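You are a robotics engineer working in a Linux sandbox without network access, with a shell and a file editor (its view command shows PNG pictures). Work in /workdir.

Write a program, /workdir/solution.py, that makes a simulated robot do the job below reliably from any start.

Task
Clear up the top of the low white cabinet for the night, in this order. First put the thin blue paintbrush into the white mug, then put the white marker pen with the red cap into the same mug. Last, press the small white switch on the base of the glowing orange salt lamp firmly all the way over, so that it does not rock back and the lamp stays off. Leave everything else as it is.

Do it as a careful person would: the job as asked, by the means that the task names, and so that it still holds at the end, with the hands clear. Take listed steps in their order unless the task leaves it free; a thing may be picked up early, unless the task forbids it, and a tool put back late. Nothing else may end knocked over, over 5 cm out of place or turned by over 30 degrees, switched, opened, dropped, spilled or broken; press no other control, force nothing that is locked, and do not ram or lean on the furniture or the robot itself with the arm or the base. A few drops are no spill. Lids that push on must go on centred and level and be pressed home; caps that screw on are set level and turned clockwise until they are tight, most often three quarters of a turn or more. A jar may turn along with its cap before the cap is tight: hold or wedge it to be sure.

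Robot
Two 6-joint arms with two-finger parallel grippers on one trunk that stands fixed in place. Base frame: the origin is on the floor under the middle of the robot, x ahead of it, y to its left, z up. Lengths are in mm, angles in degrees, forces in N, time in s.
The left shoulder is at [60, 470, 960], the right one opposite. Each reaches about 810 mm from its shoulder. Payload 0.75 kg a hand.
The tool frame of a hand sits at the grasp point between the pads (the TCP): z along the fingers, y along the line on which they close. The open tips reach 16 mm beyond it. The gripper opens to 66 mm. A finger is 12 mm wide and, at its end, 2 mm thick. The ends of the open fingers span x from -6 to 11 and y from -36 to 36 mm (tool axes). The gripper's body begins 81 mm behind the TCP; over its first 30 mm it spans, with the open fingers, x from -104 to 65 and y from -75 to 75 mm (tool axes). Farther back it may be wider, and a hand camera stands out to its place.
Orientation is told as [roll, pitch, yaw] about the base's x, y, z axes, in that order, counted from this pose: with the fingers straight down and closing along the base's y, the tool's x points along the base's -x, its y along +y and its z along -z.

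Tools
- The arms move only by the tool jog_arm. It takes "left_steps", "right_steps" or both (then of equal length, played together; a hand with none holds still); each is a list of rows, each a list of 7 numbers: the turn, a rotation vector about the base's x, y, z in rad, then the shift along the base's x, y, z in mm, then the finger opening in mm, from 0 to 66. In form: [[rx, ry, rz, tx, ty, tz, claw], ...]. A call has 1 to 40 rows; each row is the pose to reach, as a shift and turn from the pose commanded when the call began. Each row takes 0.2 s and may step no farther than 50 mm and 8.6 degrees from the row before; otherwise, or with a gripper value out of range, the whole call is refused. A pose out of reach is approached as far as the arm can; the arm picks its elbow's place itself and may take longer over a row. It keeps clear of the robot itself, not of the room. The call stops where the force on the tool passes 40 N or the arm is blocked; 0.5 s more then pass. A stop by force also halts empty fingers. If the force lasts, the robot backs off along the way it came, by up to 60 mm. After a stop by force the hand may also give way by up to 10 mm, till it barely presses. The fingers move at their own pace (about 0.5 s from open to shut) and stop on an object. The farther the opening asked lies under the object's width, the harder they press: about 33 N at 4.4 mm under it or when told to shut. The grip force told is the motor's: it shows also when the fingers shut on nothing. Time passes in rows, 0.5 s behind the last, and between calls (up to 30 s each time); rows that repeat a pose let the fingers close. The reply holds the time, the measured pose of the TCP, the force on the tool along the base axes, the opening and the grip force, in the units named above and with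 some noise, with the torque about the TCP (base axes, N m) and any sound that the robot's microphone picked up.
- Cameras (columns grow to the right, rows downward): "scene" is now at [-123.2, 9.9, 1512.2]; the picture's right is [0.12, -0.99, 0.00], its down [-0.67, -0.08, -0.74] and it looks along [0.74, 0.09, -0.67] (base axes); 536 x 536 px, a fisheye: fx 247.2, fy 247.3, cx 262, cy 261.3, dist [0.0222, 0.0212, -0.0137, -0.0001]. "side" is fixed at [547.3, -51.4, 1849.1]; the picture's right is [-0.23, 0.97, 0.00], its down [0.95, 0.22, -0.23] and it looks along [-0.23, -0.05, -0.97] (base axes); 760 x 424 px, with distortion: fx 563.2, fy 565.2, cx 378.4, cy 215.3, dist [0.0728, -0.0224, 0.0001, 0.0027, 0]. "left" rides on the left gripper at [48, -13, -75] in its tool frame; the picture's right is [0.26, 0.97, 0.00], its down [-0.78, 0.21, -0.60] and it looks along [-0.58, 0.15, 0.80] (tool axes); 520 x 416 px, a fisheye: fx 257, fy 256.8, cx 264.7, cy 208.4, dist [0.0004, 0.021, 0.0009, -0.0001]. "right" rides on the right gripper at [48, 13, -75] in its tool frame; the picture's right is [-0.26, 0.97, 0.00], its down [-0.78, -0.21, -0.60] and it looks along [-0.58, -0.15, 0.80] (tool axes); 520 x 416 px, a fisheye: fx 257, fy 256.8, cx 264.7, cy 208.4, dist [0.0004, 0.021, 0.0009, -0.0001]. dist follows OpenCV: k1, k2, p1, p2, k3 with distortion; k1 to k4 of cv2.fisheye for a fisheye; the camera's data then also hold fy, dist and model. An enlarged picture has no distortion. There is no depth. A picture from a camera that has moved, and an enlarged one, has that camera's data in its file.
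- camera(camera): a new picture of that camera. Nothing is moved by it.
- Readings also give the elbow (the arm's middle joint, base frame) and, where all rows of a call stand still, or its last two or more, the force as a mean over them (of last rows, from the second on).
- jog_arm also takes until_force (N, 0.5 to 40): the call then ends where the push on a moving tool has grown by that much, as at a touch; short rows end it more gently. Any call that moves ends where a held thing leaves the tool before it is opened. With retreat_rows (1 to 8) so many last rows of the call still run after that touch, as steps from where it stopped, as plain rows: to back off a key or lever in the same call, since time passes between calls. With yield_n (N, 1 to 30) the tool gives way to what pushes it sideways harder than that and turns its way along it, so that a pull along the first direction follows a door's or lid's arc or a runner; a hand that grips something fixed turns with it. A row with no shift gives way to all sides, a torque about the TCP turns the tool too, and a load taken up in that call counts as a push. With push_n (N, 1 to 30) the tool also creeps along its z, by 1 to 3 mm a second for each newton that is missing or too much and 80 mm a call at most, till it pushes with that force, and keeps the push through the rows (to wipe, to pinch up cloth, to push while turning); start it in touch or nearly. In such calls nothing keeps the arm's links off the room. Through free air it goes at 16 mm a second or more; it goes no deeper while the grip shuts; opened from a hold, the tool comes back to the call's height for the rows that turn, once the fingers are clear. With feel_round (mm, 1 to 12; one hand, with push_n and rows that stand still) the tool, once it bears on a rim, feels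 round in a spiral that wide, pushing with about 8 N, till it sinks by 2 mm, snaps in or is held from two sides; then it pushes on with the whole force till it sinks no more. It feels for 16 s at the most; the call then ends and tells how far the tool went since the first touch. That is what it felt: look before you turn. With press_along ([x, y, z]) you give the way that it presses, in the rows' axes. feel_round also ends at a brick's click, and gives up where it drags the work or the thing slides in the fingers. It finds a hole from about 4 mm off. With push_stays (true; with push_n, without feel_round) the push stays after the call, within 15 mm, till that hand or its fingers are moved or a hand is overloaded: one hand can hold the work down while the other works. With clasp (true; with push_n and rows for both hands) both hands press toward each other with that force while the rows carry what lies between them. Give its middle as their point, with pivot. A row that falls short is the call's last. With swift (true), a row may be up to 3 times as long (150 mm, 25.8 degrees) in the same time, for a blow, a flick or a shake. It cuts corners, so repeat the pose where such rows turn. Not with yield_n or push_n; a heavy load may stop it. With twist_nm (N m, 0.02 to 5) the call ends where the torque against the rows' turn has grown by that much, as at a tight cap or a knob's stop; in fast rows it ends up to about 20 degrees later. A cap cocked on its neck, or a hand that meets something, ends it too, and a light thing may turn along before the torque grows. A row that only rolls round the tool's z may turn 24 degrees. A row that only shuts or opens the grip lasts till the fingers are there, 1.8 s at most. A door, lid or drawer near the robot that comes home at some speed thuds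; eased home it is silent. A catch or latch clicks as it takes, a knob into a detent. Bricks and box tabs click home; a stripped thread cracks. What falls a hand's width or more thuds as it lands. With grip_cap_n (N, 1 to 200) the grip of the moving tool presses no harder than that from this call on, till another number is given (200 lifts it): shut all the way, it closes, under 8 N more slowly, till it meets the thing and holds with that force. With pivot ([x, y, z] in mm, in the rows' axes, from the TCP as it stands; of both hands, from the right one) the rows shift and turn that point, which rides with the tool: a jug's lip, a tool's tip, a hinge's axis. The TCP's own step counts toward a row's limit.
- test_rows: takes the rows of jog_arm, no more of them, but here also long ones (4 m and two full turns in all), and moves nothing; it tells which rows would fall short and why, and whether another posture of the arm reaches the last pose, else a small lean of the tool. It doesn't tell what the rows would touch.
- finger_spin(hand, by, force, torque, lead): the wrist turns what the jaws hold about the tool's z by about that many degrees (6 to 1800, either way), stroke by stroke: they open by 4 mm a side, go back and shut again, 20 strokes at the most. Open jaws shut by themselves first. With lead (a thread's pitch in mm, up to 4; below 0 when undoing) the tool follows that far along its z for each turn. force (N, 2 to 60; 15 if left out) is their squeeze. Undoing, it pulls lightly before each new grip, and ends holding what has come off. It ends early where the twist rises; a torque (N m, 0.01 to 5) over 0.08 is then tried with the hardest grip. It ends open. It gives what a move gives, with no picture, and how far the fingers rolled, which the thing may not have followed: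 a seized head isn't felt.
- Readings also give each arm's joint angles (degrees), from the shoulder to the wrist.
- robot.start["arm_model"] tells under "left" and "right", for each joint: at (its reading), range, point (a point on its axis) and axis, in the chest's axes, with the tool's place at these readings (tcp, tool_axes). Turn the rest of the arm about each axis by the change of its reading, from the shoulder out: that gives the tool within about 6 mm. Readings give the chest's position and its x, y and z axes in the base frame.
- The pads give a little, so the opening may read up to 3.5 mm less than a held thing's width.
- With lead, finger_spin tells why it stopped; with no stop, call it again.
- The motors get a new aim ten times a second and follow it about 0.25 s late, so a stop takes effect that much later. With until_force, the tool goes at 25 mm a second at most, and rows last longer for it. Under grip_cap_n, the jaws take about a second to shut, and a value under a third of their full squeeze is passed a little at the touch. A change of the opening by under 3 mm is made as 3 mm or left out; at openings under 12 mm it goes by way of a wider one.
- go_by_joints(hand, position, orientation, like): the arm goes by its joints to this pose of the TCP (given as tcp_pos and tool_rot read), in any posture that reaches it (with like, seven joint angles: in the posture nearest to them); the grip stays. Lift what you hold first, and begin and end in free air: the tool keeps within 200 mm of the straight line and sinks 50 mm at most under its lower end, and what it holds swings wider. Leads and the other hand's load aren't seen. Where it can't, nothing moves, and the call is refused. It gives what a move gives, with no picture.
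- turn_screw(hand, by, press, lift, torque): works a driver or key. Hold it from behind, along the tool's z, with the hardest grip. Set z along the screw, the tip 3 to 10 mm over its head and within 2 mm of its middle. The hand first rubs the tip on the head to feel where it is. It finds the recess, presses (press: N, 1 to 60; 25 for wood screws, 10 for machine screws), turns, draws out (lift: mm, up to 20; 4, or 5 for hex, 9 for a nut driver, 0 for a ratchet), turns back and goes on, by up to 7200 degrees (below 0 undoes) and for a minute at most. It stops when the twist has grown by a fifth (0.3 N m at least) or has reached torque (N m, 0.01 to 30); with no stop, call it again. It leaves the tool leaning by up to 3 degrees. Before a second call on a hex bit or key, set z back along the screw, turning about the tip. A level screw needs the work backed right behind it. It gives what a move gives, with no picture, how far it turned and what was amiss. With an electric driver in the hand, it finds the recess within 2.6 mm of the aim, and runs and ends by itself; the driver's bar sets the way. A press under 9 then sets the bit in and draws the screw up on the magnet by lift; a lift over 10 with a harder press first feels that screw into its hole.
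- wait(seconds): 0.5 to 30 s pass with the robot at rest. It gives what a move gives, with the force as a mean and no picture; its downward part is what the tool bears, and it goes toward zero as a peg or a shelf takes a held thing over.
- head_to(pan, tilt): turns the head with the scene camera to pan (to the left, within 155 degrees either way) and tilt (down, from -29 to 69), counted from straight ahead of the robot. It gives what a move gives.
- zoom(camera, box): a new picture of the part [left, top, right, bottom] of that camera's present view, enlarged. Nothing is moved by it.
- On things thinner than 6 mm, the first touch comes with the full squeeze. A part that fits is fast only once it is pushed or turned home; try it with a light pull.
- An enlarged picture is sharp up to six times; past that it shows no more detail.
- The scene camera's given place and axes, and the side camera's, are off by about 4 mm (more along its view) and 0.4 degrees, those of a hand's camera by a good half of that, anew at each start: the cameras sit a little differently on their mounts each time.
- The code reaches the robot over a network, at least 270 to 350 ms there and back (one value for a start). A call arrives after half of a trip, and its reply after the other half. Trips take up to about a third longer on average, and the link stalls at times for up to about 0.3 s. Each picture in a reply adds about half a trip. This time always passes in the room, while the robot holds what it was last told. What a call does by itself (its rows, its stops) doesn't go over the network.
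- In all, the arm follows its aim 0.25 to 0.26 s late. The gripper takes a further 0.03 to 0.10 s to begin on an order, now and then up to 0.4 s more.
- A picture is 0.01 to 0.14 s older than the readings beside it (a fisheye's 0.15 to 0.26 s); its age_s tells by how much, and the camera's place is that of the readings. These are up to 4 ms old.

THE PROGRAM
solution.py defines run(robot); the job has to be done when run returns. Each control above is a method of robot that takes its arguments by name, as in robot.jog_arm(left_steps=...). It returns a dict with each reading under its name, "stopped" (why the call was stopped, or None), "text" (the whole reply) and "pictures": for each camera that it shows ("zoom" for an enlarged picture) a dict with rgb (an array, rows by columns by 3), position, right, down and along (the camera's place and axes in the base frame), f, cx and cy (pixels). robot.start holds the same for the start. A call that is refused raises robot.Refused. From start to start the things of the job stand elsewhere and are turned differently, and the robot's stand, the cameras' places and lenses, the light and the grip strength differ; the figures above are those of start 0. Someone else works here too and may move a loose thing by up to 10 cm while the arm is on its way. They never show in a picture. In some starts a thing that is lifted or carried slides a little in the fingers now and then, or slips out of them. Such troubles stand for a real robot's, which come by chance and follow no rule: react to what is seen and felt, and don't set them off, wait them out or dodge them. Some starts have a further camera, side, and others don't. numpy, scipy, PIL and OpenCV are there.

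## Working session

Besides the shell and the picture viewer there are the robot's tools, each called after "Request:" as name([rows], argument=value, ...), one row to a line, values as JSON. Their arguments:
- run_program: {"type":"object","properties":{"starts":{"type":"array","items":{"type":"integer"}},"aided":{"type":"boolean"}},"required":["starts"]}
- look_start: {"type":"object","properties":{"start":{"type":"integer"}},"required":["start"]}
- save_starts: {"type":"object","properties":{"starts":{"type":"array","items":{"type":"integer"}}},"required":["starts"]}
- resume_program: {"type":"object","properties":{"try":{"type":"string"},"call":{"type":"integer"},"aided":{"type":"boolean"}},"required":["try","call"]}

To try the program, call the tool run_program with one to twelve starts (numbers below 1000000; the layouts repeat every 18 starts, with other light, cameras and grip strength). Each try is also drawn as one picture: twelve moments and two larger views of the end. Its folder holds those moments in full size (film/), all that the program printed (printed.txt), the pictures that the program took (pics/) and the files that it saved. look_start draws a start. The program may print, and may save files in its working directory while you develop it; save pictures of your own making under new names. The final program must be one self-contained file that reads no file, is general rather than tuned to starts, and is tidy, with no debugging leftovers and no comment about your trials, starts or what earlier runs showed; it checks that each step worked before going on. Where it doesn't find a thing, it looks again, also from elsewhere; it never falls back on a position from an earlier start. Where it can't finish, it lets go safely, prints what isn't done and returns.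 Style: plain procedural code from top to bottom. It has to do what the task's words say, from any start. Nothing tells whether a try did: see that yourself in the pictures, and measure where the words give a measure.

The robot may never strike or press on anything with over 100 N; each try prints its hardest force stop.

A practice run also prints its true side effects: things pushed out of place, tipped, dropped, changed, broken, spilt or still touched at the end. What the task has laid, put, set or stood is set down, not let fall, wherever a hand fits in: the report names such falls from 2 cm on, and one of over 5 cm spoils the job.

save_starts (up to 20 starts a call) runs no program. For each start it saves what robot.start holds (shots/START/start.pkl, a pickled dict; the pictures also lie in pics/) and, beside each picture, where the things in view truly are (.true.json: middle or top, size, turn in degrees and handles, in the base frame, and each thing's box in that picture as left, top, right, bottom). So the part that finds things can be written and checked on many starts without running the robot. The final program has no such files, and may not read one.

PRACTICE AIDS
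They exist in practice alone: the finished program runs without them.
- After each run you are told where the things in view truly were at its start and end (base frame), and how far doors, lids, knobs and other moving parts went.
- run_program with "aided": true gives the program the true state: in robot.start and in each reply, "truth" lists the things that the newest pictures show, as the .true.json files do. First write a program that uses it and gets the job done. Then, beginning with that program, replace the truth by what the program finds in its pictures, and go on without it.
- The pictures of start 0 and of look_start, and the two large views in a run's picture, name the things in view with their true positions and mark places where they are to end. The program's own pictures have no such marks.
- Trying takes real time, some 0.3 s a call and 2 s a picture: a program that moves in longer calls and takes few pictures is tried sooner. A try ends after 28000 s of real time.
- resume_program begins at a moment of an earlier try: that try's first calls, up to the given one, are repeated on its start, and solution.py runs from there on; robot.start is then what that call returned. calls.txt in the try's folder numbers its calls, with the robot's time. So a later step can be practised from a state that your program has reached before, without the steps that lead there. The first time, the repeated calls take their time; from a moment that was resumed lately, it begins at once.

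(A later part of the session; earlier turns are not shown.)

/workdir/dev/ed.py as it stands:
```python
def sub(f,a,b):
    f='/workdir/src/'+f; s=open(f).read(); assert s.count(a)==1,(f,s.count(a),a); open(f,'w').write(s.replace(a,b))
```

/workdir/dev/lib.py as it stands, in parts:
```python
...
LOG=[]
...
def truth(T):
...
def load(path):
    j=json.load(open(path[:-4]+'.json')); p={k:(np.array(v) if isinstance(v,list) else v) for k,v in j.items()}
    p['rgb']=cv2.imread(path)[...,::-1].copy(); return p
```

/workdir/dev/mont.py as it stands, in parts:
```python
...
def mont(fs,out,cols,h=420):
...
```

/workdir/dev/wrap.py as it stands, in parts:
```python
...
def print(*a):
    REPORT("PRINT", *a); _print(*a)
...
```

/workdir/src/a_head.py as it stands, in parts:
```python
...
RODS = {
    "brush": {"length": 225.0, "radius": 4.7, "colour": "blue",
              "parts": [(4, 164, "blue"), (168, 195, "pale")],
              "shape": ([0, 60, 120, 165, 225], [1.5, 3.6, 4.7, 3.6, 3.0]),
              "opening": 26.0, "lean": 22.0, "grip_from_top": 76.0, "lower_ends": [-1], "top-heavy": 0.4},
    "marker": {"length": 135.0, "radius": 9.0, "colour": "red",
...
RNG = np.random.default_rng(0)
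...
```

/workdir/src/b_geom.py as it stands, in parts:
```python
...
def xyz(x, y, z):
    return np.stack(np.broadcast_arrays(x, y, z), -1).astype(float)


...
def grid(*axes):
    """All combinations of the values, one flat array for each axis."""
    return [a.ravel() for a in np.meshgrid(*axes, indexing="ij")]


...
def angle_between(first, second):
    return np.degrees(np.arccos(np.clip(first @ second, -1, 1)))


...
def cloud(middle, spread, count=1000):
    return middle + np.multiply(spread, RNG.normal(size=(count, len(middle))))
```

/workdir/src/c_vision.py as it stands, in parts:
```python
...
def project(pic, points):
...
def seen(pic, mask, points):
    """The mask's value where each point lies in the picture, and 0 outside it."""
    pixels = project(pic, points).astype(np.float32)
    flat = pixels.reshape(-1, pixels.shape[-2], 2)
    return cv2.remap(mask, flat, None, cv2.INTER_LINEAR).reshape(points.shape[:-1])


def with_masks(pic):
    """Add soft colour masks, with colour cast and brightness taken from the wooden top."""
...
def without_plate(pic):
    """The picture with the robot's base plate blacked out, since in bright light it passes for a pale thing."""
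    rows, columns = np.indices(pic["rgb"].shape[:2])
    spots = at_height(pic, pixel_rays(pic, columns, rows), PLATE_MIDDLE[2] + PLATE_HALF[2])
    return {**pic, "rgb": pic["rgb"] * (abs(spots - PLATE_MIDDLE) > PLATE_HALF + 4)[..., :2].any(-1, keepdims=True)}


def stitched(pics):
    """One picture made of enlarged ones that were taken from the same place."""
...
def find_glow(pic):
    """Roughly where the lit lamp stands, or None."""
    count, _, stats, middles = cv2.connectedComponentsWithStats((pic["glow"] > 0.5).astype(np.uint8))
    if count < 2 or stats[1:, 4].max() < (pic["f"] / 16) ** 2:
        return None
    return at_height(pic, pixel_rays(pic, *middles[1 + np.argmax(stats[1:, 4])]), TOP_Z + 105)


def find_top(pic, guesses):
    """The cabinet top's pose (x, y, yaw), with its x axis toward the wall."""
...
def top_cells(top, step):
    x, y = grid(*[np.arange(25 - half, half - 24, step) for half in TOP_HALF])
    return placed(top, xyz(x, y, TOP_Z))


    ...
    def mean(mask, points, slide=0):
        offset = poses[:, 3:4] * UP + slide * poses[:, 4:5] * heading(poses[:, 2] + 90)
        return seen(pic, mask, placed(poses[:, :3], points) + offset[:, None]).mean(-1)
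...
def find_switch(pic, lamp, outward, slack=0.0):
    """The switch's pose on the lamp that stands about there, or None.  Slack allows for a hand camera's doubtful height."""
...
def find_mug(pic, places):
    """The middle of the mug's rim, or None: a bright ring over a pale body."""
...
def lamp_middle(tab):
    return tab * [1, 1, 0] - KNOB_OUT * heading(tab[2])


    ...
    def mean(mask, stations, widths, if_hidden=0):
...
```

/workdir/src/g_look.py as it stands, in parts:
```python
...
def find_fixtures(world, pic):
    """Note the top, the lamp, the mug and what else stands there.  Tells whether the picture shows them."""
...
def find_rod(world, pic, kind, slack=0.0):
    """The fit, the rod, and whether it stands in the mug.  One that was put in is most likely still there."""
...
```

```bash
cd /workdir && cat dev/mont.py dev/lib.py dev/t36.py dev/t31.py dev/t25.py; P=runs/035_start164/pics; python3 dev/mont.py /tmp/m164.png 3 420 $P/005_scene.png $P/007_scene.png $P/009_scene.png $P/010_zoom.png $P/011_zoom.png $P/012_zoom.png
```

```text
import sys,cv2,numpy as np,os
def mont(fs,out,cols,h=420):
    ims=[]
    for f in fs:
        i=cv2.imread(f) if isinstance(f,str) else f
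        i=cv2.resize(i,(int(i.shape[1]*h/i.shape[0]),h),interpolation=cv2.INTER_AREA if i.shape[0]>h else cv2.INTER_LINEAR)
        if isinstance(f,str): cv2.putText(i,os.path.basename(f)[:-4],(4,14),0,0.5,(0,255,0),1)
        ims.append(i)
    rows=[np.hstack(ims[k:k+cols]) for k in range(0,len(ims),cols)]
    W=max(r.shape[1] for r in rows)
    cv2.imwrite(out,np.vstack([np.pad(r,((0,0),(0,W-r.shape[1]),(0,0))) for r in rows]))
if __name__=='__main__':
    mont(sys.argv[4:],sys.argv[1],int(sys.argv[2]),int(sys.argv[3]))
import sys,pickle,time,json,glob,os; sys.path.insert(0,'/workdir/dev')
from mont import mont
LOG=[]
def REPORT(*a): LOG.append(a)
def MARK(*a): return ""
for f in sorted(glob.glob('/workdir/src/[a-x]_*.py')): exec(compile(open(f).read(),f,'exec'))
np.set_printoptions(precision=1,suppress=True,linewidth=200)
def truth(T):
    o={}
    for k,n in (('brush','art brush'),('marker','marker pen')):
        o[k]=np.append(T[n]['centre'],heading(T[n]['yaw']))
    m=T['mug']; o['mug']=(np.array(m['centre'])-19*heading(m['yaw']))*[1,1,0]+835*UP; o['myaw']=m['yaw']
    sw=T['lamp switch']; ax=unit(np.array(sw['axis'])); yaw=np.degrees(np.arctan2(ax[1],ax[0]))-90
    t=np.array(sw['centre'])-5*ax; o['tab']=np.array([t[0],t[1],yaw+180])
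    c=t+66*heading(yaw)-20*ax; o['top']=np.array([c[0],c[1],yaw])
    return o
def draw(pic,pts,col=(0,255,0),im=None):
    if im is None: im=np.ascontiguousarray(pic['rgb'][...,::-1])
    for u,v in project(pic,np.asarray(pts,float).reshape(-1,3)):
        if abs(u)<5000 and abs(v)<5000: cv2.circle(im,(int(round(u*4)),int(round(v*4))),6,col,-1,shift=2)
    return im
def rodpts(kind,r): return r[:3]+np.linspace(-.5,.5,6)[:,None]*RODS[kind]['length']*r[3:]
_risk=risk; _maximise=maximise; TERMS=[]
def explain(on=True):
    """after each maximise, re-evaluate the best with the risk terms recorded"""
    global maximise
    def m(score,g,j,rounds=20):
        global risk
        p,v=_maximise(score,g,j,rounds); out=[]
        def r(margin):
            x=_risk(margin); f=sys._getframe(1); names=[]
            line=f.f_lineno
            while f.f_code.co_name!='score': names.append(f.f_code.co_name[:-5]); f=f.f_back
            if np.max(x)>0.08: out.append('%s:%d=%.2f'%(names[-1],line,np.max(x)))
            return x
        risk=r; score(p[None]); risk=_risk
        TERMS.append((-v,p,out)); return p,v
    maximise=m if on else _maximise
def load(path):
    j=json.load(open(path[:-4]+'.json')); p={k:(np.array(v) if isinstance(v,list) else v) for k,v in j.items()}
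    p['rgb']=cv2.imread(path)[...,::-1].copy(); return p
exec(open('/workdir/dev/lib.py').read())
np.set_printoptions(precision=2)
d=glob.glob('/workdir/runs/'+sys.argv[1]+'*')[0]; n=int(d.split('start')[1]); T=truth(pickle.load(open('/workdir/data/survey%d.pkl'%(n%18),'rb'))[0])
Z=sorted(glob.glob(d+'/pics/*_zoom.png'))
wide=with_masks(load([f for f in sorted(glob.glob(d+'/pics/*_scene.png')) if '/000_' not in f][0]))
lamp=find_glow(wide); print('glow',lamp,'top',find_top(wide,cloud(lamp*[1,1,0],[80,150,45],5000)),T['top'],T['tab'],T['mug'])
for k in range(2):
    pic=with_masks(stitched([without_plate(load(f)) for f in Z[3*k:3*k+3]]))
    LOG.clear(); top=find_top(pic,cloud(T['top'],[10,10,1.5],400)); glow=find_glow(pic); print(top,glow)
    if top is not None: print(find_switch(pic,glow if glow is not None else lamp,top[2]+180),find_mug(pic,top_cells(top,3)),LOG)
    if k==0:
        cv2.imwrite('/tmp/s0.png',pic['rgb'][...,::-1])
        for m in ('wood','pale','glow','brown','grey'): cv2.imwrite('/tmp/s_%s.png'%m,(pic[m]*255).astype(np.uint8))
"""first survey of every full run, offline, against the layout's truth"""
import os; os.environ['OMP_NUM_THREADS']='1'; os.environ['OPENBLAS_NUM_THREADS']='1'
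exec(open('/workdir/dev/lib.py').read())
cv2.setNumThreads(1)
part=int(sys.argv[1]); dirs=sorted(sum([glob.glob('/workdir/runs/%s*'%p) for p in sys.argv[2:]],[]))
for d in dirs[part::2]:
    n=int(d.split('start')[1]); T=truth(pickle.load(open('/workdir/data/survey%d.pkl'%(n%18),'rb'))[0])
    Z=sorted(glob.glob(d+'/pics/*_zoom.png'))[:3]
    pic=with_masks(stitched([without_plate(load(f)) for f in Z]))
    w={'top':T['top'].copy(),'lamp':lamp_middle(T['tab']),'done':{},'put in':set(),'wide':pic,'rods':{}}
    if not find_fixtures(w,pic): print(n,'NO FIXTURES'); continue
    line='%3d %2d mug %4.1f tab %4.1f tall %d'%(n,n%18,np.linalg.norm(w['mug']-T['mug']),np.linalg.norm((w['tab']-T['tab'])[:2]),len(w['tall']))
    for k in RODS:
        fit,rod,inm=find_rod(w,pic,k); w['rods'][k]=rod
        rev=maximise(lambda r: rod_score(pic,k,r*[1,1,0,1,1,0]+[0,0,TOP_Z+RODS[k]['radius'],0,0,0],w['mug'])-10*(r[:,3:]@rod[3:]>0),np.hstack([rod[:3]+np.linspace(-100,100,300)[:,None]*rod[3:],np.tile(-rod[3:],(300,1))]),[2,2,0,.02,.02,0],10)[1]
        line+=' | %s fit %.2f rev %.2f err %4.1f ang %5.1f%s'%(k,fit,rev,np.linalg.norm((rod-T[k])[:2]),angle_between(rod[3:],T[k][3:]),' INMUG' if inm else '')
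    if n%18==9: line+=' risk %.2f'%plan_pick(w,'brush')['risk']
    print(line,flush=True)
exec(open('/workdir/dev/lib.py').read())
import re
def stats(pic,lamp):
    pts=lamp*[1,1,0]+xyz(*grid([0],[-20,0,20],[820,850,880]))
    red, green, blue = cv2.split(cv2.GaussianBlur(pic["rgb"].astype(np.float32), (0, 0), 0.8) + 6)
    rg,gb=np.log(red/green),np.log(green/blue)
    return [float(np.median(seen(pic,m,pts))) for m in (rg,gb,pic['light'],pic['glow'],red,green,blue)]
rows=[]
for d in sorted(glob.glob('/workdir/runs/01[89]*')+glob.glob('/workdir/runs/02[025]*')):
    if '018_start40' in d: continue
    L=open(d+'/log.txt').read(); v=np.array([float(x) for x in re.search(r'\] switch \[([^\]]*)\]',L)[1].split()]); lamp=lamp_middle(v[:3])
    sv=sorted(glob.glob(d+'/m*_survey.pkl'))
    wide=[f for f in sorted(glob.glob(d+'/pics/*_scene.png')) if '/000_' not in f]
    for name,p in (('wide',load(wide[0])),('first',pickle.load(open(sv[0],'rb'))),('last',pickle.load(open(sv[-1],'rb')))):
        p=with_masks(p); rows.append((name,d[14:],find_glow(p) is not None,stats(p,lamp)))
np.set_printoptions(precision=2)
for name in ('wide','first','last'):
    r=[x for x in rows if x[0]==name and not (name=='last' and x[1] in('018_start40','020_start59'))]; a=np.array([x[3] for x in r])
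    print(name,len(r),'found',sum(x[2] for x in r)); print(np.percentile(a,[0,10,50,90,100],axis=0))
    for x in r:
        if x[2]==(name=='last'): print('  ',x[1],np.array(x[3]))
def areas(p):
    n,_,st,_=cv2.connectedComponentsWithStats((p['glow']>0.5).astype(np.uint8)); a=sorted(st[1:,4],reverse=True)+[0,0]
    return np.array(a[:2])/(p['f']/16)**2
A={'wide':[],'first':[],'last':[]}
for d in sorted(glob.glob('/workdir/runs/01[89]*')+glob.glob('/workdir/runs/02[025]*')):
    if '018_start40' in d or '020_start59' in d: continue
    sv=sorted(glob.glob(d+'/m*_survey.pkl')); wide=[f for f in sorted(glob.glob(d+'/pics/*_scene.png')) if '/000_' not in f]
    for name,p in (('wide',load(wide[0])),('first',pickle.load(open(sv[0],'rb'))),('last',pickle.load(open(sv[-1],'rb')))): A[name].append(areas(with_masks(p)))
for k,a in A.items(): print(k,'largest',np.percentile(np.array(a)[:,0],[0,10,50,90,100]),'second',np.percentile(np.array(a)[:,1],[50,90,100]))
```

View /tmp/m164.png

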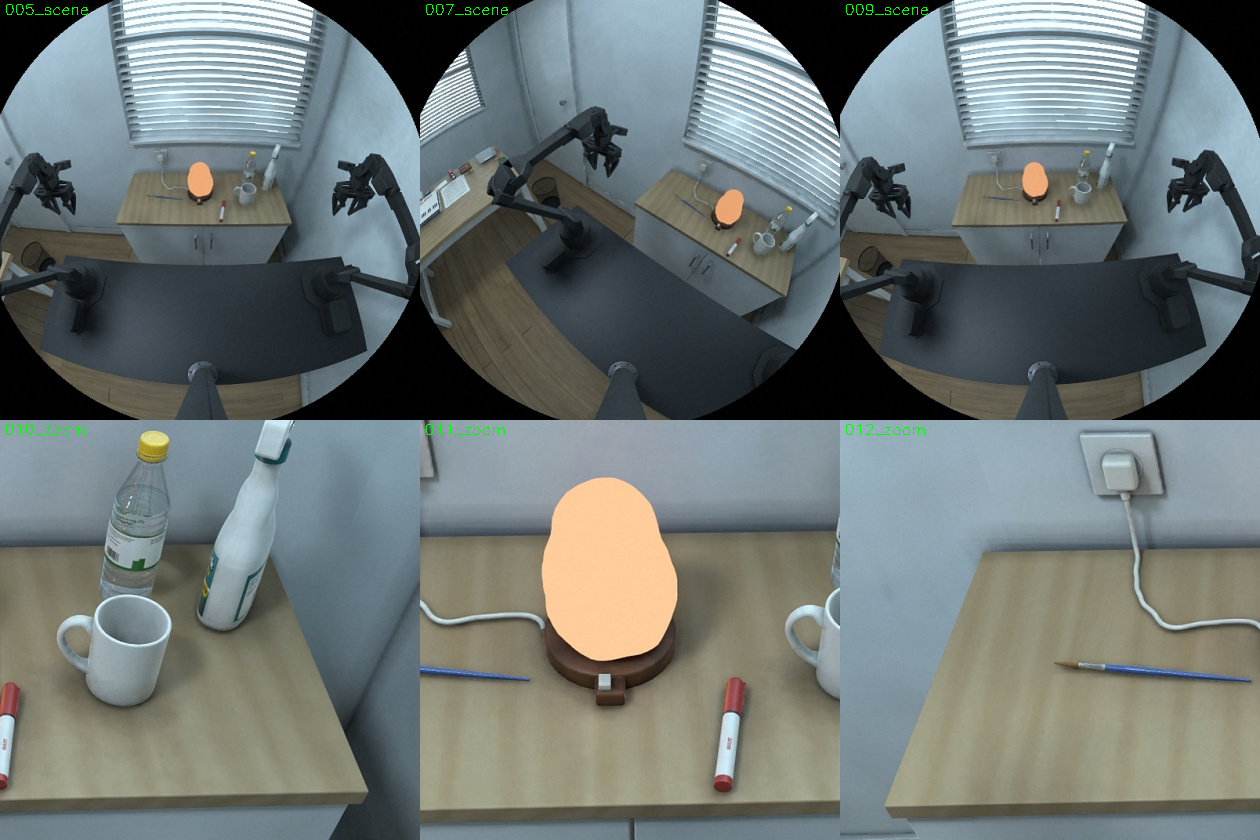

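```bash
cd /workdir && cat > dev/t37.py <<'EOF'
exec(open('/workdir/dev/lib.py').read())
np.set_printoptions(precision=2)
d=glob.glob('/workdir/runs/'+sys.argv[1]+'*')[0]; n=int(d.split('start')[1]); T=truth(pickle.load(open('/workdir/data/survey%d.pkl'%(n%18),'rb'))[0])
Z=sorted(glob.glob(d+'/pics/*_zoom.png'))
def raw(pic,pts):
    red, green, blue = cv2.split(cv2.GaussianBlur(pic["rgb"].astype(np.float32), (0, 0), 0.8) + 6)
    return np.array([np.median(seen(pic,m,pts)) for m in (np.log(red/green),np.log(green/blue),np.log((red+green+blue)/3),pic['light'])])
lampp=lamp_middle(T['tab'])+xyz(*grid([0],[-20,0,20],[820,850,880]))
for f in [f for f in sorted(glob.glob(d+'/pics/*_scene.png')) if '/000_' not in f][:3]:
    wide=with_masks(load(f)); print(f,find_glow(wide),'wood',raw(wide,top_cells(T['top'],20)),'lamp',raw(wide,lampp))
pic=with_masks(stitched([without_plate(load(f)) for f in Z[:3]]))
print('wood',raw(pic,top_cells(T['top'],20)),'lamp',raw(pic,lampp),'mug',raw(pic,T['mug']*[1,1,0]+xyz(-38,*grid([-10,0,10],[760,780,800]))))
LOG.clear(); top=find_top(pic,cloud(T['top'],[10,10,1.5],400)); glow=find_glow(pic); print(top,glow,T)
if top is not None: print(find_switch(pic,glow if glow is not None else lamp_middle(T['tab']),top[2]+180),find_mug(pic,top_cells(top,3)),LOG)
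ims=[pic['rgb'][...,::-1].copy()]+[cv2.cvtColor((np.clip(pic[m],0,1)*255).astype(np.uint8),cv2.COLOR_GRAY2BGR) for m in ('wood','pale','blue','brown','grey')]
mont(ims,'/tmp/masks.png',2,330)
EOF
python3 dev/t37.py 035_start164
```

```text
/workdir/runs/035_start164/pics/005_scene.png None wood [ 0.02  0.15  4.75 -0.31] lamp [0.32 0.34 5.21 0.14]
/workdir/runs/035_start164/pics/007_scene.png [632.29  25.52 845.  ] wood [0.02 0.15 4.72 0.33] lamp [0.34 0.35 5.18 0.79]
/workdir/runs/035_start164/pics/009_scene.png None wood [ 0.02  0.16  4.76 -0.31] lamp [0.32 0.33 5.21 0.14]
wood [ 0.02  0.16  4.93 -0.42] lamp [0.22 0.27 5.35 0.  ] mug [-0.09  0.    4.9  -0.45]
None None {'brush': array([611.  , 215.  , 745.  ,   0.12,   0.99,   0.  ]), 'marker': array([514.  , -98.  , 749.  ,   0.98,  -0.17,   0.  ]), 'mug': array([ 591.76, -232.26,  835.  ]), 'myaw': 74.0, 'tab': array([570.,  20., 180.]), 'top': array([636.,   0.,   0.])}
```

```bash
cd /workdir && ls shots | tr '\n' ' '; echo; ls runs | wc -l; du -sh runs; df -h . | tail -1; cat > dev/t38.py <<'EOF'
"""raw colours of wood, lamp, mug in the start pictures of all runs"""
exec(open('/workdir/dev/lib.py').read())
np.set_printoptions(precision=2)
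def raw(pic,pts):
    red, green, blue = cv2.split(cv2.GaussianBlur(pic["rgb"].astype(np.float32), (0, 0), 0.8) + 6)
    px=project(pic,pts); h,w=red.shape; ok=(px[:,0]>5)&(px[:,0]<w-5)&(px[:,1]>5)&(px[:,1]<h-5)&((pts-pic['position'])@pic['along']>50)
    pts=pts[ok]
    if len(pts)<3: return np.full(3,np.nan)
    L=np.log((red+green+blue)/3); v=np.array([seen(pic,m,pts) for m in (np.log(red/green),np.log(green/blue),L)])
    v=v[:,v[2]>np.percentile(v[2],80)-0.5]
    return np.median(v,1)
done={}
for d in sorted(glob.glob('/workdir/runs/*_start*')):
    n=int(d.split('start')[1].split('_')[0])
    if n in done or not os.path.exists(d+'/pics/000_scene.png'): continue
    j=json.load(open(d+'/pics/000_scene.json'))
    T=truth(pickle.load(open('/workdir/data/survey%d.pkl'%(n%18),'rb'))[0])
    done[n]=np.concatenate([raw(load(d+'/pics/000_%s.png'%c),top_cells(T['top'],20)) for c in ('scene','left','right')])
A=np.array(list(done.values())); N=np.array(list(done))
print(len(A)); print(np.nanpercentile(A,[0,2,10,50,90,98,100],axis=0)); print('sd',np.nanstd(A,0))
for k in np.argsort(A[:,0])[[0,1,2,3,-3,-2,-1]]: print(N[k],A[k])
ok=~np.isnan(A).any(1); print(np.corrcoef(A[ok].T))
EOF
python3 dev/t38.py
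```

```text
0 1 10 11 12 13 14 15 16 17 2 3 4 5 6 7 8 9 
170
4.8G	runs
/dev/vda        252G  6.9G   75G   9% /
141
[[0.01 0.15 4.42 0.05 0.15 4.86 0.02 0.13 4.8 ]
 [0.08 0.16 4.47 0.07 0.16 4.94 0.08 0.16 4.83]
 [0.12 0.19 4.53 0.11 0.17 5.02 0.11 0.18 4.9 ]
 [0.15 0.22 4.64 0.14 0.21 5.14 0.14 0.21 4.99]
 [0.2  0.25 4.8  0.17 0.24 5.26 0.17 0.24 5.08]
 [0.21 0.27 4.85 0.19 0.26 5.32 0.2  0.27 5.15]
 [0.25 0.28 5.07 0.24 0.27 5.34 0.21 0.27 5.22]]
sd [0.03 0.02 0.11 0.03 0.02 0.1  0.03 0.02 0.07]
164 [0.01 0.15 4.86 0.15 0.22 5.21 0.12 0.19 5.17]
68 [0.07 0.16 4.57 0.16 0.19 5.05 0.11 0.17 5.16]
58 [0.08 0.16 4.67 0.16 0.23 5.09 0.13 0.22 5.02]
15 [0.08 0.17 4.64 0.11 0.2  5.14 0.11 0.2  4.97]
24 [0.22 0.24 4.48 0.24 0.27 5.02 0.14 0.21 4.88]
67 [0.22 0.27 4.84 0.15 0.22 5.17 0.13 0.21 4.94]
69 [0.25 0.28 4.59 0.19 0.25 5.07 0.11 0.19 4.98]
[[ 1.    0.81 -0.15  0.09  0.18 -0.08  0.13  0.11 -0.19]
 [ 0.81  1.   -0.08  0.01  0.16  0.06  0.18  0.19 -0.17]
 [-0.15 -0.08  1.   -0.12 -0.16  0.18 -0.05 -0.05  0.25]
 [ 0.09  0.01 -0.12  1.    0.74 -0.13 -0.11 -0.06 -0.06]
 [ 0.18  0.16 -0.16  0.74  1.   -0.23  0.03  0.19 -0.13]
 [-0.08  0.06  0.18 -0.13 -0.23  1.    0.03 -0.04  0.21]
 [ 0.13  0.18 -0.05 -0.11  0.03  0.03  1.    0.71 -0.15]
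 [ 0.11  0.19 -0.05 -0.06  0.19 -0.04  0.71  1.   -0.21]
 [-0.19 -0.17  0.25 -0.06 -0.13  0.21 -0.15 -0.21  1.  ]]
```

Request:
save_starts(starts=[1000,1001,1002,1003,1004,1005,1006,1007,1008,1009,1010,1011,1012,1013,1014,1015,1016,1017,1018,1019])

```text
shots/1000: start.pkl, pics/000_scene.true.json, pics/000_right.true.json, pics/000_left.true.json, pics/000_side.true.json
shots/1001: start.pkl, pics/000_scene.true.json, pics/000_right.true.json, pics/000_left.true.json, pics/000_side.true.json
shots/1002: start.pkl, pics/000_scene.true.json, pics/000_right.true.json, pics/000_left.true.json, pics/000_side.true.json
shots/1003: start.pkl, pics/000_scene.true.json, pics/000_right.true.json, pics/000_left.true.json, pics/000_side.true.json
shots/1004: start.pkl, pics/000_scene.true.json, pics/000_right.true.json, pics/000_left.true.json, pics/000_side.true.json
shots/1005: start.pkl, pics/000_scene.true.json, pics/000_right.true.json, pics/000_left.true.json, pics/000_side.true.json
shots/1006: start.pkl, pics/000_scene.true.json, pics/000_right.true.json, pics/000_left.true.json, pics/000_side.true.json
shots/1007: start.pkl, pics/000_scene.true.json, pics/000_right.true.json, pics/000_left.true.json, pics/000_side.true.json
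shots/1008: start.pkl, pics/000_scene.true.json, pics/000_right.true.json, pics/000_left.true.json, pics/000_side.true.json
shots/1009: start.pkl, pics/000_scene.true.json, pics/000_right.true.json, pics/000_left.true.json, pics/000_side.true.json
shots/1010: start.pkl, pics/000_scene.true.json, pics/000_right.true.json, pics/000_left.true.json, pics/000_side.true.json
shots/1011: start.pkl, pics/000_scene.true.json, pics/000_right.true.json, pics/000_left.true.json, pics/000_side.true.json
shots/1012: start.pkl, pics/000_scene.true.json, pics/000_right.true.json, pics/000_left.true.json, pics/000_side.true.json
shots/1013: start.pkl, pics/000_scene.true.json, pics/000_right.true.json, pics/000_left.true.json, pics/000_side.true.json
shots/1014: start.pkl, pics/000_scene.true.json, pics/000_right.true.json, pics/000_left.true.json, pics/000_side.true.json
shots/1015: start.pkl, pics/000_scene.true.json, pics/000_right.true.json, pics/000_left.true.json, pics/000_side.true.json
shots/1016: start.pkl, pics/000_scene.true.json, pics/000_right.true.json, pics/000_left.true.json, pics/000_side.true.json
shots/1017: start.pkl, pics/000_scene.true.json, pics/000_right.true.json, pics/000_left.true.json, pics/000_side.true.json
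shots/1018: start.pkl, pics/000_scene.true.json, pics/000_right.true.json, pics/000_left.true.json, pics/000_side.true.json
shots/1019: start.pkl, pics/000_scene.true.json, pics/000_right.true.json, pics/000_left.true.json, pics/000_side.true.json
```

```bash
cd /workdir && timeout 500 python3 dev/t25.py; ls runs | sed 's/_start.*//' | sort | uniq -c | tr '\n' ' '
```

```text
wide 59 found 59
[[  0.38   0.35   0.51   1.   198.42 121.31  81.84]
 [  0.42   0.36   0.63   1.   225.45 141.85  94.33]
 [  0.46   0.39   0.68   1.   240.36 151.1  102.24]
 [  0.49   0.43   0.73   1.   258.66 165.97 112.04]
 [  0.54   0.46   0.75   1.   260.83 171.31 120.2 ]]
first 59 found 59
[[  0.24   0.26   0.39   1.   215.77 145.66 106.13]
 [  0.27   0.29   0.43   1.   243.63 167.52 119.69]
 [  0.36   0.32   0.47   1.   258.51 178.81 130.13]
 [  0.39   0.36   0.5    1.   260.77 195.92 145.7 ]
 [  0.42   0.4    0.52   1.   260.89 205.08 152.38]]
last 58 found 0
[[  0.18   0.07   0.08   0.   133.53 101.72  87.87]
 [  0.22   0.1    0.1    0.   154.14 119.54 103.28]
 [  0.26   0.13   0.13   0.   167.33 128.32 112.67]
 [  0.3    0.17   0.17   0.   184.07 141.93 124.63]
 [  0.34   0.19   0.2    0.   196.58 151.19 136.59]]
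wide largest [4.73 4.81 5.2  5.72 5.83] second [0.   0.02 0.06]
first largest [4.68 4.72 5.07 5.52 5.61] second [0.   0.   0.03]
last largest [0.   0.   0.   0.   0.03] second [0. 0. 0.]
      1 002       1 003       1 004       1 005       9 006       9 007       2 008       1 009       1 010       1 011       2 012       4 013       6 014       1 015       6 016       1 017      12 018      12 019      12 020       1 021      12 022       4 023       4 024      12 025      12 026       1 027       1 028       1 029       1 030      12 031      12 032       1 033       1 034      12 035 # Notes (dev only)
```

```bash
cd /workdir && nproc && cat > dev/t39.py <<'EOF'
"""wood reference: old and new, under synthetic casts"""
import os; os.environ['OMP_NUM_THREADS']='1'; os.environ['OPENBLAS_NUM_THREADS']='1'
exec(open('/workdir/dev/lib.py').read())
np.set_printoptions(precision=3)
def chans(rgb):
    red, green, blue = cv2.split(cv2.GaussianBlur(rgb.astype(np.float32), (0, 0), 0.8)[::3,::3] + 6)
    return red, np.log(red / green), np.log(green / blue), np.log((red + green + blue) / 3)
def old(red,rg,gb,light):
    wood = (abs(rg - 0.15) < 0.1) & (abs(gb - 0.22) < 0.12) & (light > 4.2)
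    return np.array([np.median(m[wood]) for m in (rg,gb,light)]) if wood.mean()>0.03 else np.full(3,np.nan)
def new(red,rg,gb,light):
    wood = (abs(rg - 0.15) < 0.2) & (abs(gb - rg / 2 - 0.145) < 0.08) & (light > 4.2) & (red < 250)
    return np.array([np.median(m[wood]) for m in (rg,gb,light)]) if wood.mean()>0.03 else np.full(3,np.nan)
def new2(red,rg,gb,light):
    wood = (abs(rg - 0.15) < 0.2) & (abs(gb - rg / 2 - 0.145) < 0.08) & (light > 4.2) & (red < 250)
    if wood.mean()<0.03: return np.full(3,np.nan)
    wood &= abs(rg-np.median(rg[wood]))<0.08
    return np.array([np.median(m[wood]) for m in (rg,gb,light)])
rows=[];names=[]
for d in sorted(glob.glob('/workdir/runs/03[25]*')+glob.glob('/workdir/runs/022*')):
    fs=[f for f in sorted(glob.glob(d+'/pics/*.png')) if '/000_' not in f]
    if '164' in d: fs=fs[:8]
    for f in fs:
        kind=f[:-4].split('_')[-1]
        if kind in('zoom','scene') and RNG.random()<0.6 and '164' not in d: continue
        rgb=cv2.imread(f)[...,::-1]
        r=[old(*chans(rgb))]
        for fn in (new,new2):
          for c in (0,-0.12,0.12):
            x=np.clip(rgb*np.exp([c,0,-c/2])/np.exp(c/6),0,255)
            r.append(fn(*chans(x))-np.array([c,c/2,0]))
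        rows.append(r); names.append(f[14:])
pickle.dump((np.array(rows),names),open('/tmp/wb.pkl','wb'))
A=np.array(rows); kinds=np.array([n[:-4].split('_')[-1] for n in names])
for k in ('scene','zoom','left','right'):
    m=(kinds==k)&np.array(['164' not in n for n in names]); print(k,m.sum(),'old nan',np.isnan(A[m,0,0]).sum())
    for j,lab in enumerate(['new','cool','warm','new2','cool','warm'],1):
        e=abs(A[m,j]-A[m,0]); print('  ',lab,'nan',np.isnan(A[m,j,0]).sum(),'p90',np.nanpercentile(e,90,axis=0),'max',np.nanmax(e,0),names[np.nonzero(m)[0][np.nanargmax(e[:,0])]])
for n,r in zip(names,A):
    if '164' in n: print(n,r[0],r[1],r[4])
EOF
time python3 dev/t39.py
```

```text
2
scene 98 old nan 0
   new nan 0 p90 [0.002 0.002 0.011] max [0.018 0.011 0.16 ] 022_start67/pics/169_scene.png
   cool nan 0 p90 [0.013 0.009 0.03 ] max [0.025 0.017 0.164] 022_start67/pics/169_scene.png
   warm nan 0 p90 [0.009 0.008 0.031] max [0.014 0.013 0.142] 022_start67/pics/139_scene.png
   new2 nan 0 p90 [0.002 0.002 0.009] max [0.019 0.012 0.16 ] 022_start67/pics/169_scene.png
   cool nan 0 p90 [0.011 0.008 0.026] max [0.026 0.017 0.17 ] 022_start67/pics/169_scene.png
   warm nan 0 p90 [0.009 0.008 0.032] max [0.012 0.009 0.115] 035_start160/pics/254_scene.png
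zoom 306 old nan 0
   new nan 0 p90 [0.001 0.001 0.007] max [0.006 0.007 0.048] 022_start68/pics/221_zoom.png
   cool nan 0 p90 [0.01  0.009 0.033] max [0.015 0.014 0.061] 022_start68/pics/120_zoom.png
   warm nan 0 p90 [0.006 0.005 0.017] max [0.012 0.011 0.056] 022_start68/pics/221_zoom.png
   new2 nan 0 p90 [0.001 0.001 0.004] max [0.006 0.007 0.027] 022_start68/pics/221_zoom.png
   cool nan 0 p90 [0.007 0.005 0.013] max [0.014 0.014 0.06 ] 022_start68/pics/221_zoom.png
   warm nan 0 p90 [0.006 0.005 0.018] max [0.012 0.011 0.058] 022_start68/pics/221_zoom.png
left 119 old nan 0
   new nan 0 p90 [0.006 0.003 0.022] max [0.013 0.011 0.048] 032_start151/pics/203_left.png
   cool nan 0 p90 [0.008 0.006 0.021] max [0.013 0.012 0.112] 035_start171/pics/222_left.png
   warm nan 0 p90 [0.007 0.007 0.026] max [0.015 0.013 0.129] 032_start155/pics/191_left.png
   new2 nan 0 p90 [0.005 0.005 0.023] max [0.014 0.011 0.047] 032_start151/pics/203_left.png
   cool nan 0 p90 [0.009 0.007 0.02 ] max [0.016 0.013 0.112] 022_start74/pics/209_left.png
   warm nan 0 p90 [0.007 0.007 0.026] max [0.016 0.014 0.129] 032_start155/pics/191_left.png
right 178 old nan 0
   new nan 0 p90 [0.006 0.005 0.038] max [0.012 0.017 0.12 ] 032_start152/pics/073_right.png
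   cool nan 0 p90 [0.007 0.006 0.024] max [0.014 0.018 0.093] 022_start64/pics/062_right.png
   warm nan 0 p90 [0.006 0.007 0.031] max [0.015 0.012 0.08 ] 032_start155/pics/064_right.png
   new2 nan 0 p90 [0.005 0.005 0.041] max [0.012 0.017 0.12 ] 032_start152/pics/073_right.png
   cool nan 0 p90 [0.007 0.006 0.026] max [0.016 0.02  0.128] 032_start152/pics/073_right.png
   warm nan 0 p90 [0.006 0.007 0.032] max [0.015 0.012 0.081] 032_start155/pics/064_right.png
035_start160/pics/164_scene.png [0.214 0.25  4.475] [0.215 0.252 4.472] [0.215 0.252 4.473]
035_start164/pics/005_scene.png [nan nan nan] [0.035 0.163 4.563] [0.034 0.162 4.556]
035_start164/pics/007_scene.png [0.058 0.188 4.391] [0.037 0.164 4.501] [0.036 0.164 4.497]
035_start164/pics/009_scene.png [nan nan nan] [0.035 0.164 4.563] [0.034 0.163 4.556]
035_start164/pics/010_zoom.png [nan nan nan] [0.009 0.153 4.863] [0.009 0.153 4.863]
035_start164/pics/011_zoom.png [0.216 0.263 5.348] [0.024 0.159 4.907] [0.024 0.159 4.906]
035_start164/pics/012_zoom.png [nan nan nan] [0.019 0.164 4.96 ] [0.019 0.164 4.96 ]
035_start164/pics/014_scene.png [nan nan nan] [0.036 0.165 4.535] [0.035 0.164 4.531]
035_start164/pics/015_zoom.png [nan nan nan] [0.01  0.153 4.858] [0.01  0.153 4.858]
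real	0m24.091s
user	0m23.024s
sys	0m0.535s
```

```bash
cd /workdir && cat dev/ed.py && python3 - <<'EOF'
import sys; sys.path.insert(0,'/workdir/dev')
from ed import sub
sub('c_vision.py','''    wood = (abs(rg - 0.15) < 0.1) & (abs(gb - 0.22) < 0.12) & (light > 4.2)
    if wood.mean() > 0.03:
        rg -= np.clip(np.median(rg[wood]) - 0.15, -0.06, 0.06)
        gb -= np.clip(np.median(gb[wood]) - 0.22, -0.06, 0.06)
''','''    wood = (abs(rg - 0.15) < 0.2) & (abs(gb - rg / 2 - 0.145) < 0.08) & (light > 4.2) & (red < 250)
    if wood.mean() > 0.03:
        rg -= np.median(rg[wood]) - 0.15
        gb -= np.median(gb[wood]) - 0.22
''')
EOF
cat > dev/t40.py <<'EOF'
"""first survey offline under synthetic casts: PART runs..."""
import os; os.environ['OMP_NUM_THREADS']='1'; os.environ['OPENBLAS_NUM_THREADS']='1'
exec(open('/workdir/dev/lib.py').read())
cv2.setNumThreads(1)
part=int(sys.argv[1]); dirs=sorted(sum([glob.glob('/workdir/runs/%s*'%p) for p in sys.argv[3:]],[]))
def cast(p,c): return {**p,'rgb':np.clip(p['rgb']*np.exp([c,0,-c/2])/np.exp(c/6),0,255).astype(np.uint8)}
def area(p):
    n,_,st,_=cv2.connectedComponentsWithStats((p['glow']>0.5).astype(np.uint8)); a=sorted(st[1:,4],reverse=True)+[0,0]
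    return '%.1f/%.1f'%tuple(np.array(a[:2])/(p['f']/16)**2)
for d in dirs[part::2]:
  for c in eval(sys.argv[2]):
    n=int(d.split('start')[1]); T=truth(pickle.load(open('/workdir/data/survey%d.pkl'%(n%18),'rb'))[0])
    wide=with_masks(cast(load([f for f in sorted(glob.glob(d+'/pics/*_scene.png')) if '/000_' not in f][0]),c))
    lamp=find_glow(wide); top=None if lamp is None else find_top(wide,cloud(lamp*[1,1,0],[80,150,45],5000))
    line='%3d %2d c%+.2f wide %s '%(n,n%18,c,area(wide))
    if top is None: print(line,'NO TOP'); continue
    Z=sorted(glob.glob(d+'/pics/*_zoom.png'))[:3]
    pic=with_masks(stitched([without_plate(cast(load(f),c)) for f in Z]))
    w={'top':top,'lamp':lamp,'done':{},'put in':set(),'wide':pic,'rods':{}}
    line+='zoom %s '%area(pic); LOG.clear()
    if not find_fixtures(w,pic): print(line,'NO FIXTURES',LOG); continue
    line+='top %4.1f mug %4.1f (%.2f) tab %4.1f (%.2f) tall %d'%(np.linalg.norm((w['top']-T['top'])[:2]),np.linalg.norm(w['mug']-T['mug']),LOG[1][1],np.linalg.norm((w['tab']-T['tab'])[:2]),LOG[0][2],len(w['tall']))
    for k in RODS:
        fit,rod,inm=find_rod(w,pic,k); w['rods'][k]=rod
        line+=' | %s %.2f err %4.1f ang %4.1f%s'%(k[0],fit,np.linalg.norm((rod-T[k])[:2]),angle_between(rod[3:],T[k][3:]),' INMUG' if inm else '')
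    print(line,flush=True)
EOF
(python3 dev/t40.py 0 "[-0.11,0,0.11]" 035 > /tmp/a.txt & python3 dev/t40.py 1 "[-0.11,0,0.11]" 035 >/tmp/b.txt; wait); cat /tmp/a.txt /tmp/b.txt
```

```text
def sub(f,a,b):
    f='/workdir/src/'+f; s=open(f).read(); assert s.count(a)==1,(f,s.count(a),a); open(f,'w').write(s.replace(a,b))
157 13 c-0.11 wide 5.0/0.0 zoom 4.8/0.0 top 10.3 mug 11.9 (0.98) tab  9.4 (0.93) tall 15 | b 0.93 err  8.4 ang  1.1 | m 0.84 err  7.4 ang  0.1
157 13 c+0.00 wide 5.0/0.0 zoom 4.8/0.0 top 10.8 mug 11.9 (0.98) tab  9.5 (0.93) tall 15 | b 0.93 err  8.3 ang  1.1 | m 0.84 err  7.5 ang  0.1
157 13 c+0.11 wide 5.0/0.0 zoom 4.8/0.0 top 10.3 mug 11.9 (0.98) tab  9.5 (0.92) tall 15 | b 0.94 err  8.3 ang  1.1 | m 0.83 err  7.4 ang  0.2
159 15 c-0.11 wide 5.1/0.0 zoom 5.0/0.0 top  8.8 mug  9.1 (1.00) tab  5.8 (0.95) tall 12 | b 0.95 err  6.7 ang  1.3 | m 0.84 err  8.2 ang  1.6
159 15 c+0.00 wide 5.2/0.0 zoom 5.0/0.0 top  8.6 mug  9.0 (1.00) tab  5.8 (0.95) tall 12 | b 0.94 err  6.7 ang  1.3 | m 0.83 err  8.2 ang  1.6
159 15 c+0.11 wide 5.2/0.0 zoom 5.0/0.0 top  8.6 mug  8.6 (1.00) tab  5.7 (0.95) tall 13 | b 0.94 err  6.7 ang  1.3 | m 0.83 err  8.1 ang  1.6
161 17 c-0.11 wide 5.4/0.0 zoom 5.3/0.0 top  7.4 mug 11.6 (1.00) tab 12.1 (0.96) tall 15 | b 0.91 err 10.6 ang  1.5 | m 0.79 err 15.1 ang  0.5
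161 17 c+0.00 wide 5.4/0.0 zoom 5.3/0.0 top  7.5 mug 11.7 (1.00) tab 12.1 (0.95) tall 15 | b 0.90 err 10.6 ang  1.4 | m 0.79 err 15.0 ang  0.8
161 17 c+0.11 wide 5.4/0.0 zoom 5.2/0.0 top 12.4 mug 10.7 (1.00) tab 12.1 (0.95) tall 15 | b 0.91 err 10.6 ang  1.4 | m 0.79 err 15.0 ang  0.5
163  1 c-0.11 wide 4.8/0.0 zoom 4.7/0.0 top  2.6 mug  1.5 (1.00) tab  3.3 (0.94) tall 14 | b 0.91 err  4.2 ang  0.6 | m 0.83 err  1.7 ang  1.4
163  1 c+0.00 wide 4.9/0.0 zoom 4.7/0.0 top  2.7 mug  1.5 (1.00) tab  3.3 (0.94) tall 13 | b 0.91 err  6.3 ang  0.8 | m 0.83 err  1.7 ang  1.2
163  1 c+0.11 wide 4.9/0.0 zoom 4.7/0.0 top  2.7 mug  1.8 (1.00) tab  3.3 (0.94) tall 13 | b 0.91 err  6.3 ang  0.7 | m 0.83 err  1.6 ang  1.4
165  3 c-0.11 wide 5.8/0.0 zoom 5.6/0.0 top  7.4 mug 10.9 (1.00) tab  9.6 (0.96) tall 13 | b 0.98 err 11.1 ang  0.9 | m 0.88 err  7.8 ang  0.2
165  3 c+0.00 wide 5.9/0.0 zoom 5.6/0.0 top  7.4 mug 11.2 (1.00) tab  9.6 (0.95) tall 13 | b 0.98 err 11.2 ang  0.9 | m 0.88 err  7.8 ang  0.2
165  3 c+0.11 wide 5.9/0.0 zoom 5.6/0.0 top 18.5 mug 11.6 (1.00) tab  9.6 (0.95) tall 14 | b 0.98 err 11.1 ang  0.9 | m 0.88 err  7.8 ang  0.2
167  5 c-0.11 wide 4.8/0.0 zoom 4.7/0.0 top  7.9 mug  9.9 (1.00) tab  8.5 (0.95) tall 12 | b 0.88 err 10.0 ang  1.3 | m 0.76 err  6.3 ang  1.0
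167  5 c+0.00 wide 4.8/0.0 zoom 4.7/0.0 top  8.0 mug  9.7 (1.00) tab  8.5 (0.94) tall 12 | b 0.87 err 10.2 ang  1.3 | m 0.76 err  6.4 ang  1.1
167  5 c+0.11 wide 4.9/0.0 zoom 4.7/0.0 top  7.3 mug  9.9 (1.00) tab  8.5 (0.95) tall 12 | b 0.87 err 10.3 ang  1.4 | m 0.76 err  6.4 ang  1.1
158 14 c-0.11 wide 5.3/0.0 zoom 5.2/0.0 top  6.3 mug  1.7 (0.99) tab  3.4 (0.92) tall 14 | b 0.91 err  6.6 ang  0.5 | m 0.67 err  5.1 ang  0.2
158 14 c+0.00 wide 5.3/0.0 zoom 5.2/0.0 top  6.7 mug  1.4 (0.99) tab  3.4 (0.92) tall 14 | b 0.90 err  6.9 ang  0.5 | m 0.67 err  5.1 ang  0.1
158 14 c+0.11 wide 5.4/0.0 zoom 5.2/0.0 top  6.2 mug  1.6 (0.99) tab  3.6 (0.91) tall 14 | b 0.91 err  6.9 ang  0.5 | m 0.67 err  5.1 ang  0.2
160 16 c-0.11 wide 4.8/0.0 zoom 4.7/0.0 top  9.6 mug 10.8 (1.00) tab  6.1 (0.93) tall 16 | b 0.92 err  5.6 ang  1.5 | m 0.66 err  1.4 ang  0.7
160 16 c+0.00 wide 4.8/0.0 zoom 4.7/0.0 top  9.6 mug  9.9 (1.00) tab  6.1 (0.93) tall 15 | b 0.90 err  5.6 ang  1.5 | m 0.66 err  1.3 ang  0.8
160 16 c+0.11 wide 4.8/0.0 zoom 4.7/0.0 top  9.4 mug  9.7 (1.00) tab  6.1 (0.93) tall 16 | b 0.90 err  5.6 ang  1.5 | m 0.66 err  1.3 ang  0.9
162  0 c-0.11 wide 5.3/0.0 zoom 5.2/0.0 top  3.2 mug  4.9 (1.00) tab  2.0 (0.94) tall 13 | b 0.95 err  2.2 ang  1.0 | m 0.69 err  2.7 ang  0.2
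162  0 c+0.00 wide 5.3/0.0 zoom 5.2/0.0 top  3.9 mug  4.9 (1.00) tab  2.0 (0.93) tall 13 | b 0.94 err  2.3 ang  1.0 | m 0.69 err  2.6 ang  0.8
162  0 c+0.11 wide 5.3/0.0 zoom 5.2/0.0 top  3.8 mug  5.0 (1.00) tab  2.0 (0.93) tall 13 | b 0.95 err  2.2 ang  1.0 | m 0.69 err  2.5 ang  0.6
164  2 c-0.11 wide 0.0/0.0  NO TOP
164  2 c+0.00 wide 4.8/0.0 zoom 4.8/0.0 top  6.3 mug  9.2 (1.00) tab  8.0 (0.94) tall 14 | b 0.90 err  9.1 ang  2.4 | m 0.79 err  8.4 ang  0.1
164  2 c+0.11 wide 4.8/0.0 zoom 4.8/0.0 top  6.2 mug  9.8 (1.00) tab  8.1 (0.94) tall 14 | b 0.91 err  9.5 ang  2.2 | m 0.79 err  8.4 ang  0.1
166  4 c-0.11 wide 5.1/0.0 zoom 4.9/0.0 top  9.7 mug  9.1 (0.99) tab  7.9 (0.94) tall 14 | b 0.91 err  5.8 ang  0.5 | m 0.67 err  3.4 ang  0.7
166  4 c+0.00 wide 5.1/0.0 zoom 5.0/0.0 top  9.7 mug  9.2 (0.99) tab  7.9 (0.93) tall 14 | b 0.90 err  5.9 ang  0.5 | m 0.67 err  3.3 ang  0.7
166  4 c+0.11 wide 5.1/0.0 zoom 4.9/0.0 top 10.0 mug  9.1 (0.99) tab  7.9 (0.93) tall 14 | b 0.90 err  5.9 ang  0.5 | m 0.67 err  3.6 ang  0.9
171  9 c-0.11 wide 5.4/0.0 zoom 5.1/0.0 top 11.4 mug  9.5 (1.00) tab 10.6 (0.85) tall 14 | b 0.73 err 10.0 ang  0.4 | m 0.79 err 11.0 ang  0.1
171  9 c+0.00 wide 5.4/0.0 zoom 5.2/0.0 top 11.7 mug  9.0 (1.00) tab 10.5 (0.84) tall 14 | b 0.72 err 10.0 ang  0.5 | m 0.79 err 10.9 ang  0.2
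171  9 c+0.11 wide 5.4/0.0 zoom 5.1/0.0 top 11.5 mug  8.6 (1.00) tab 10.7 (0.83) tall 14 | b 0.73 err 10.1 ang  0.4 | m 0.79 err 10.9 ang  0.2
```

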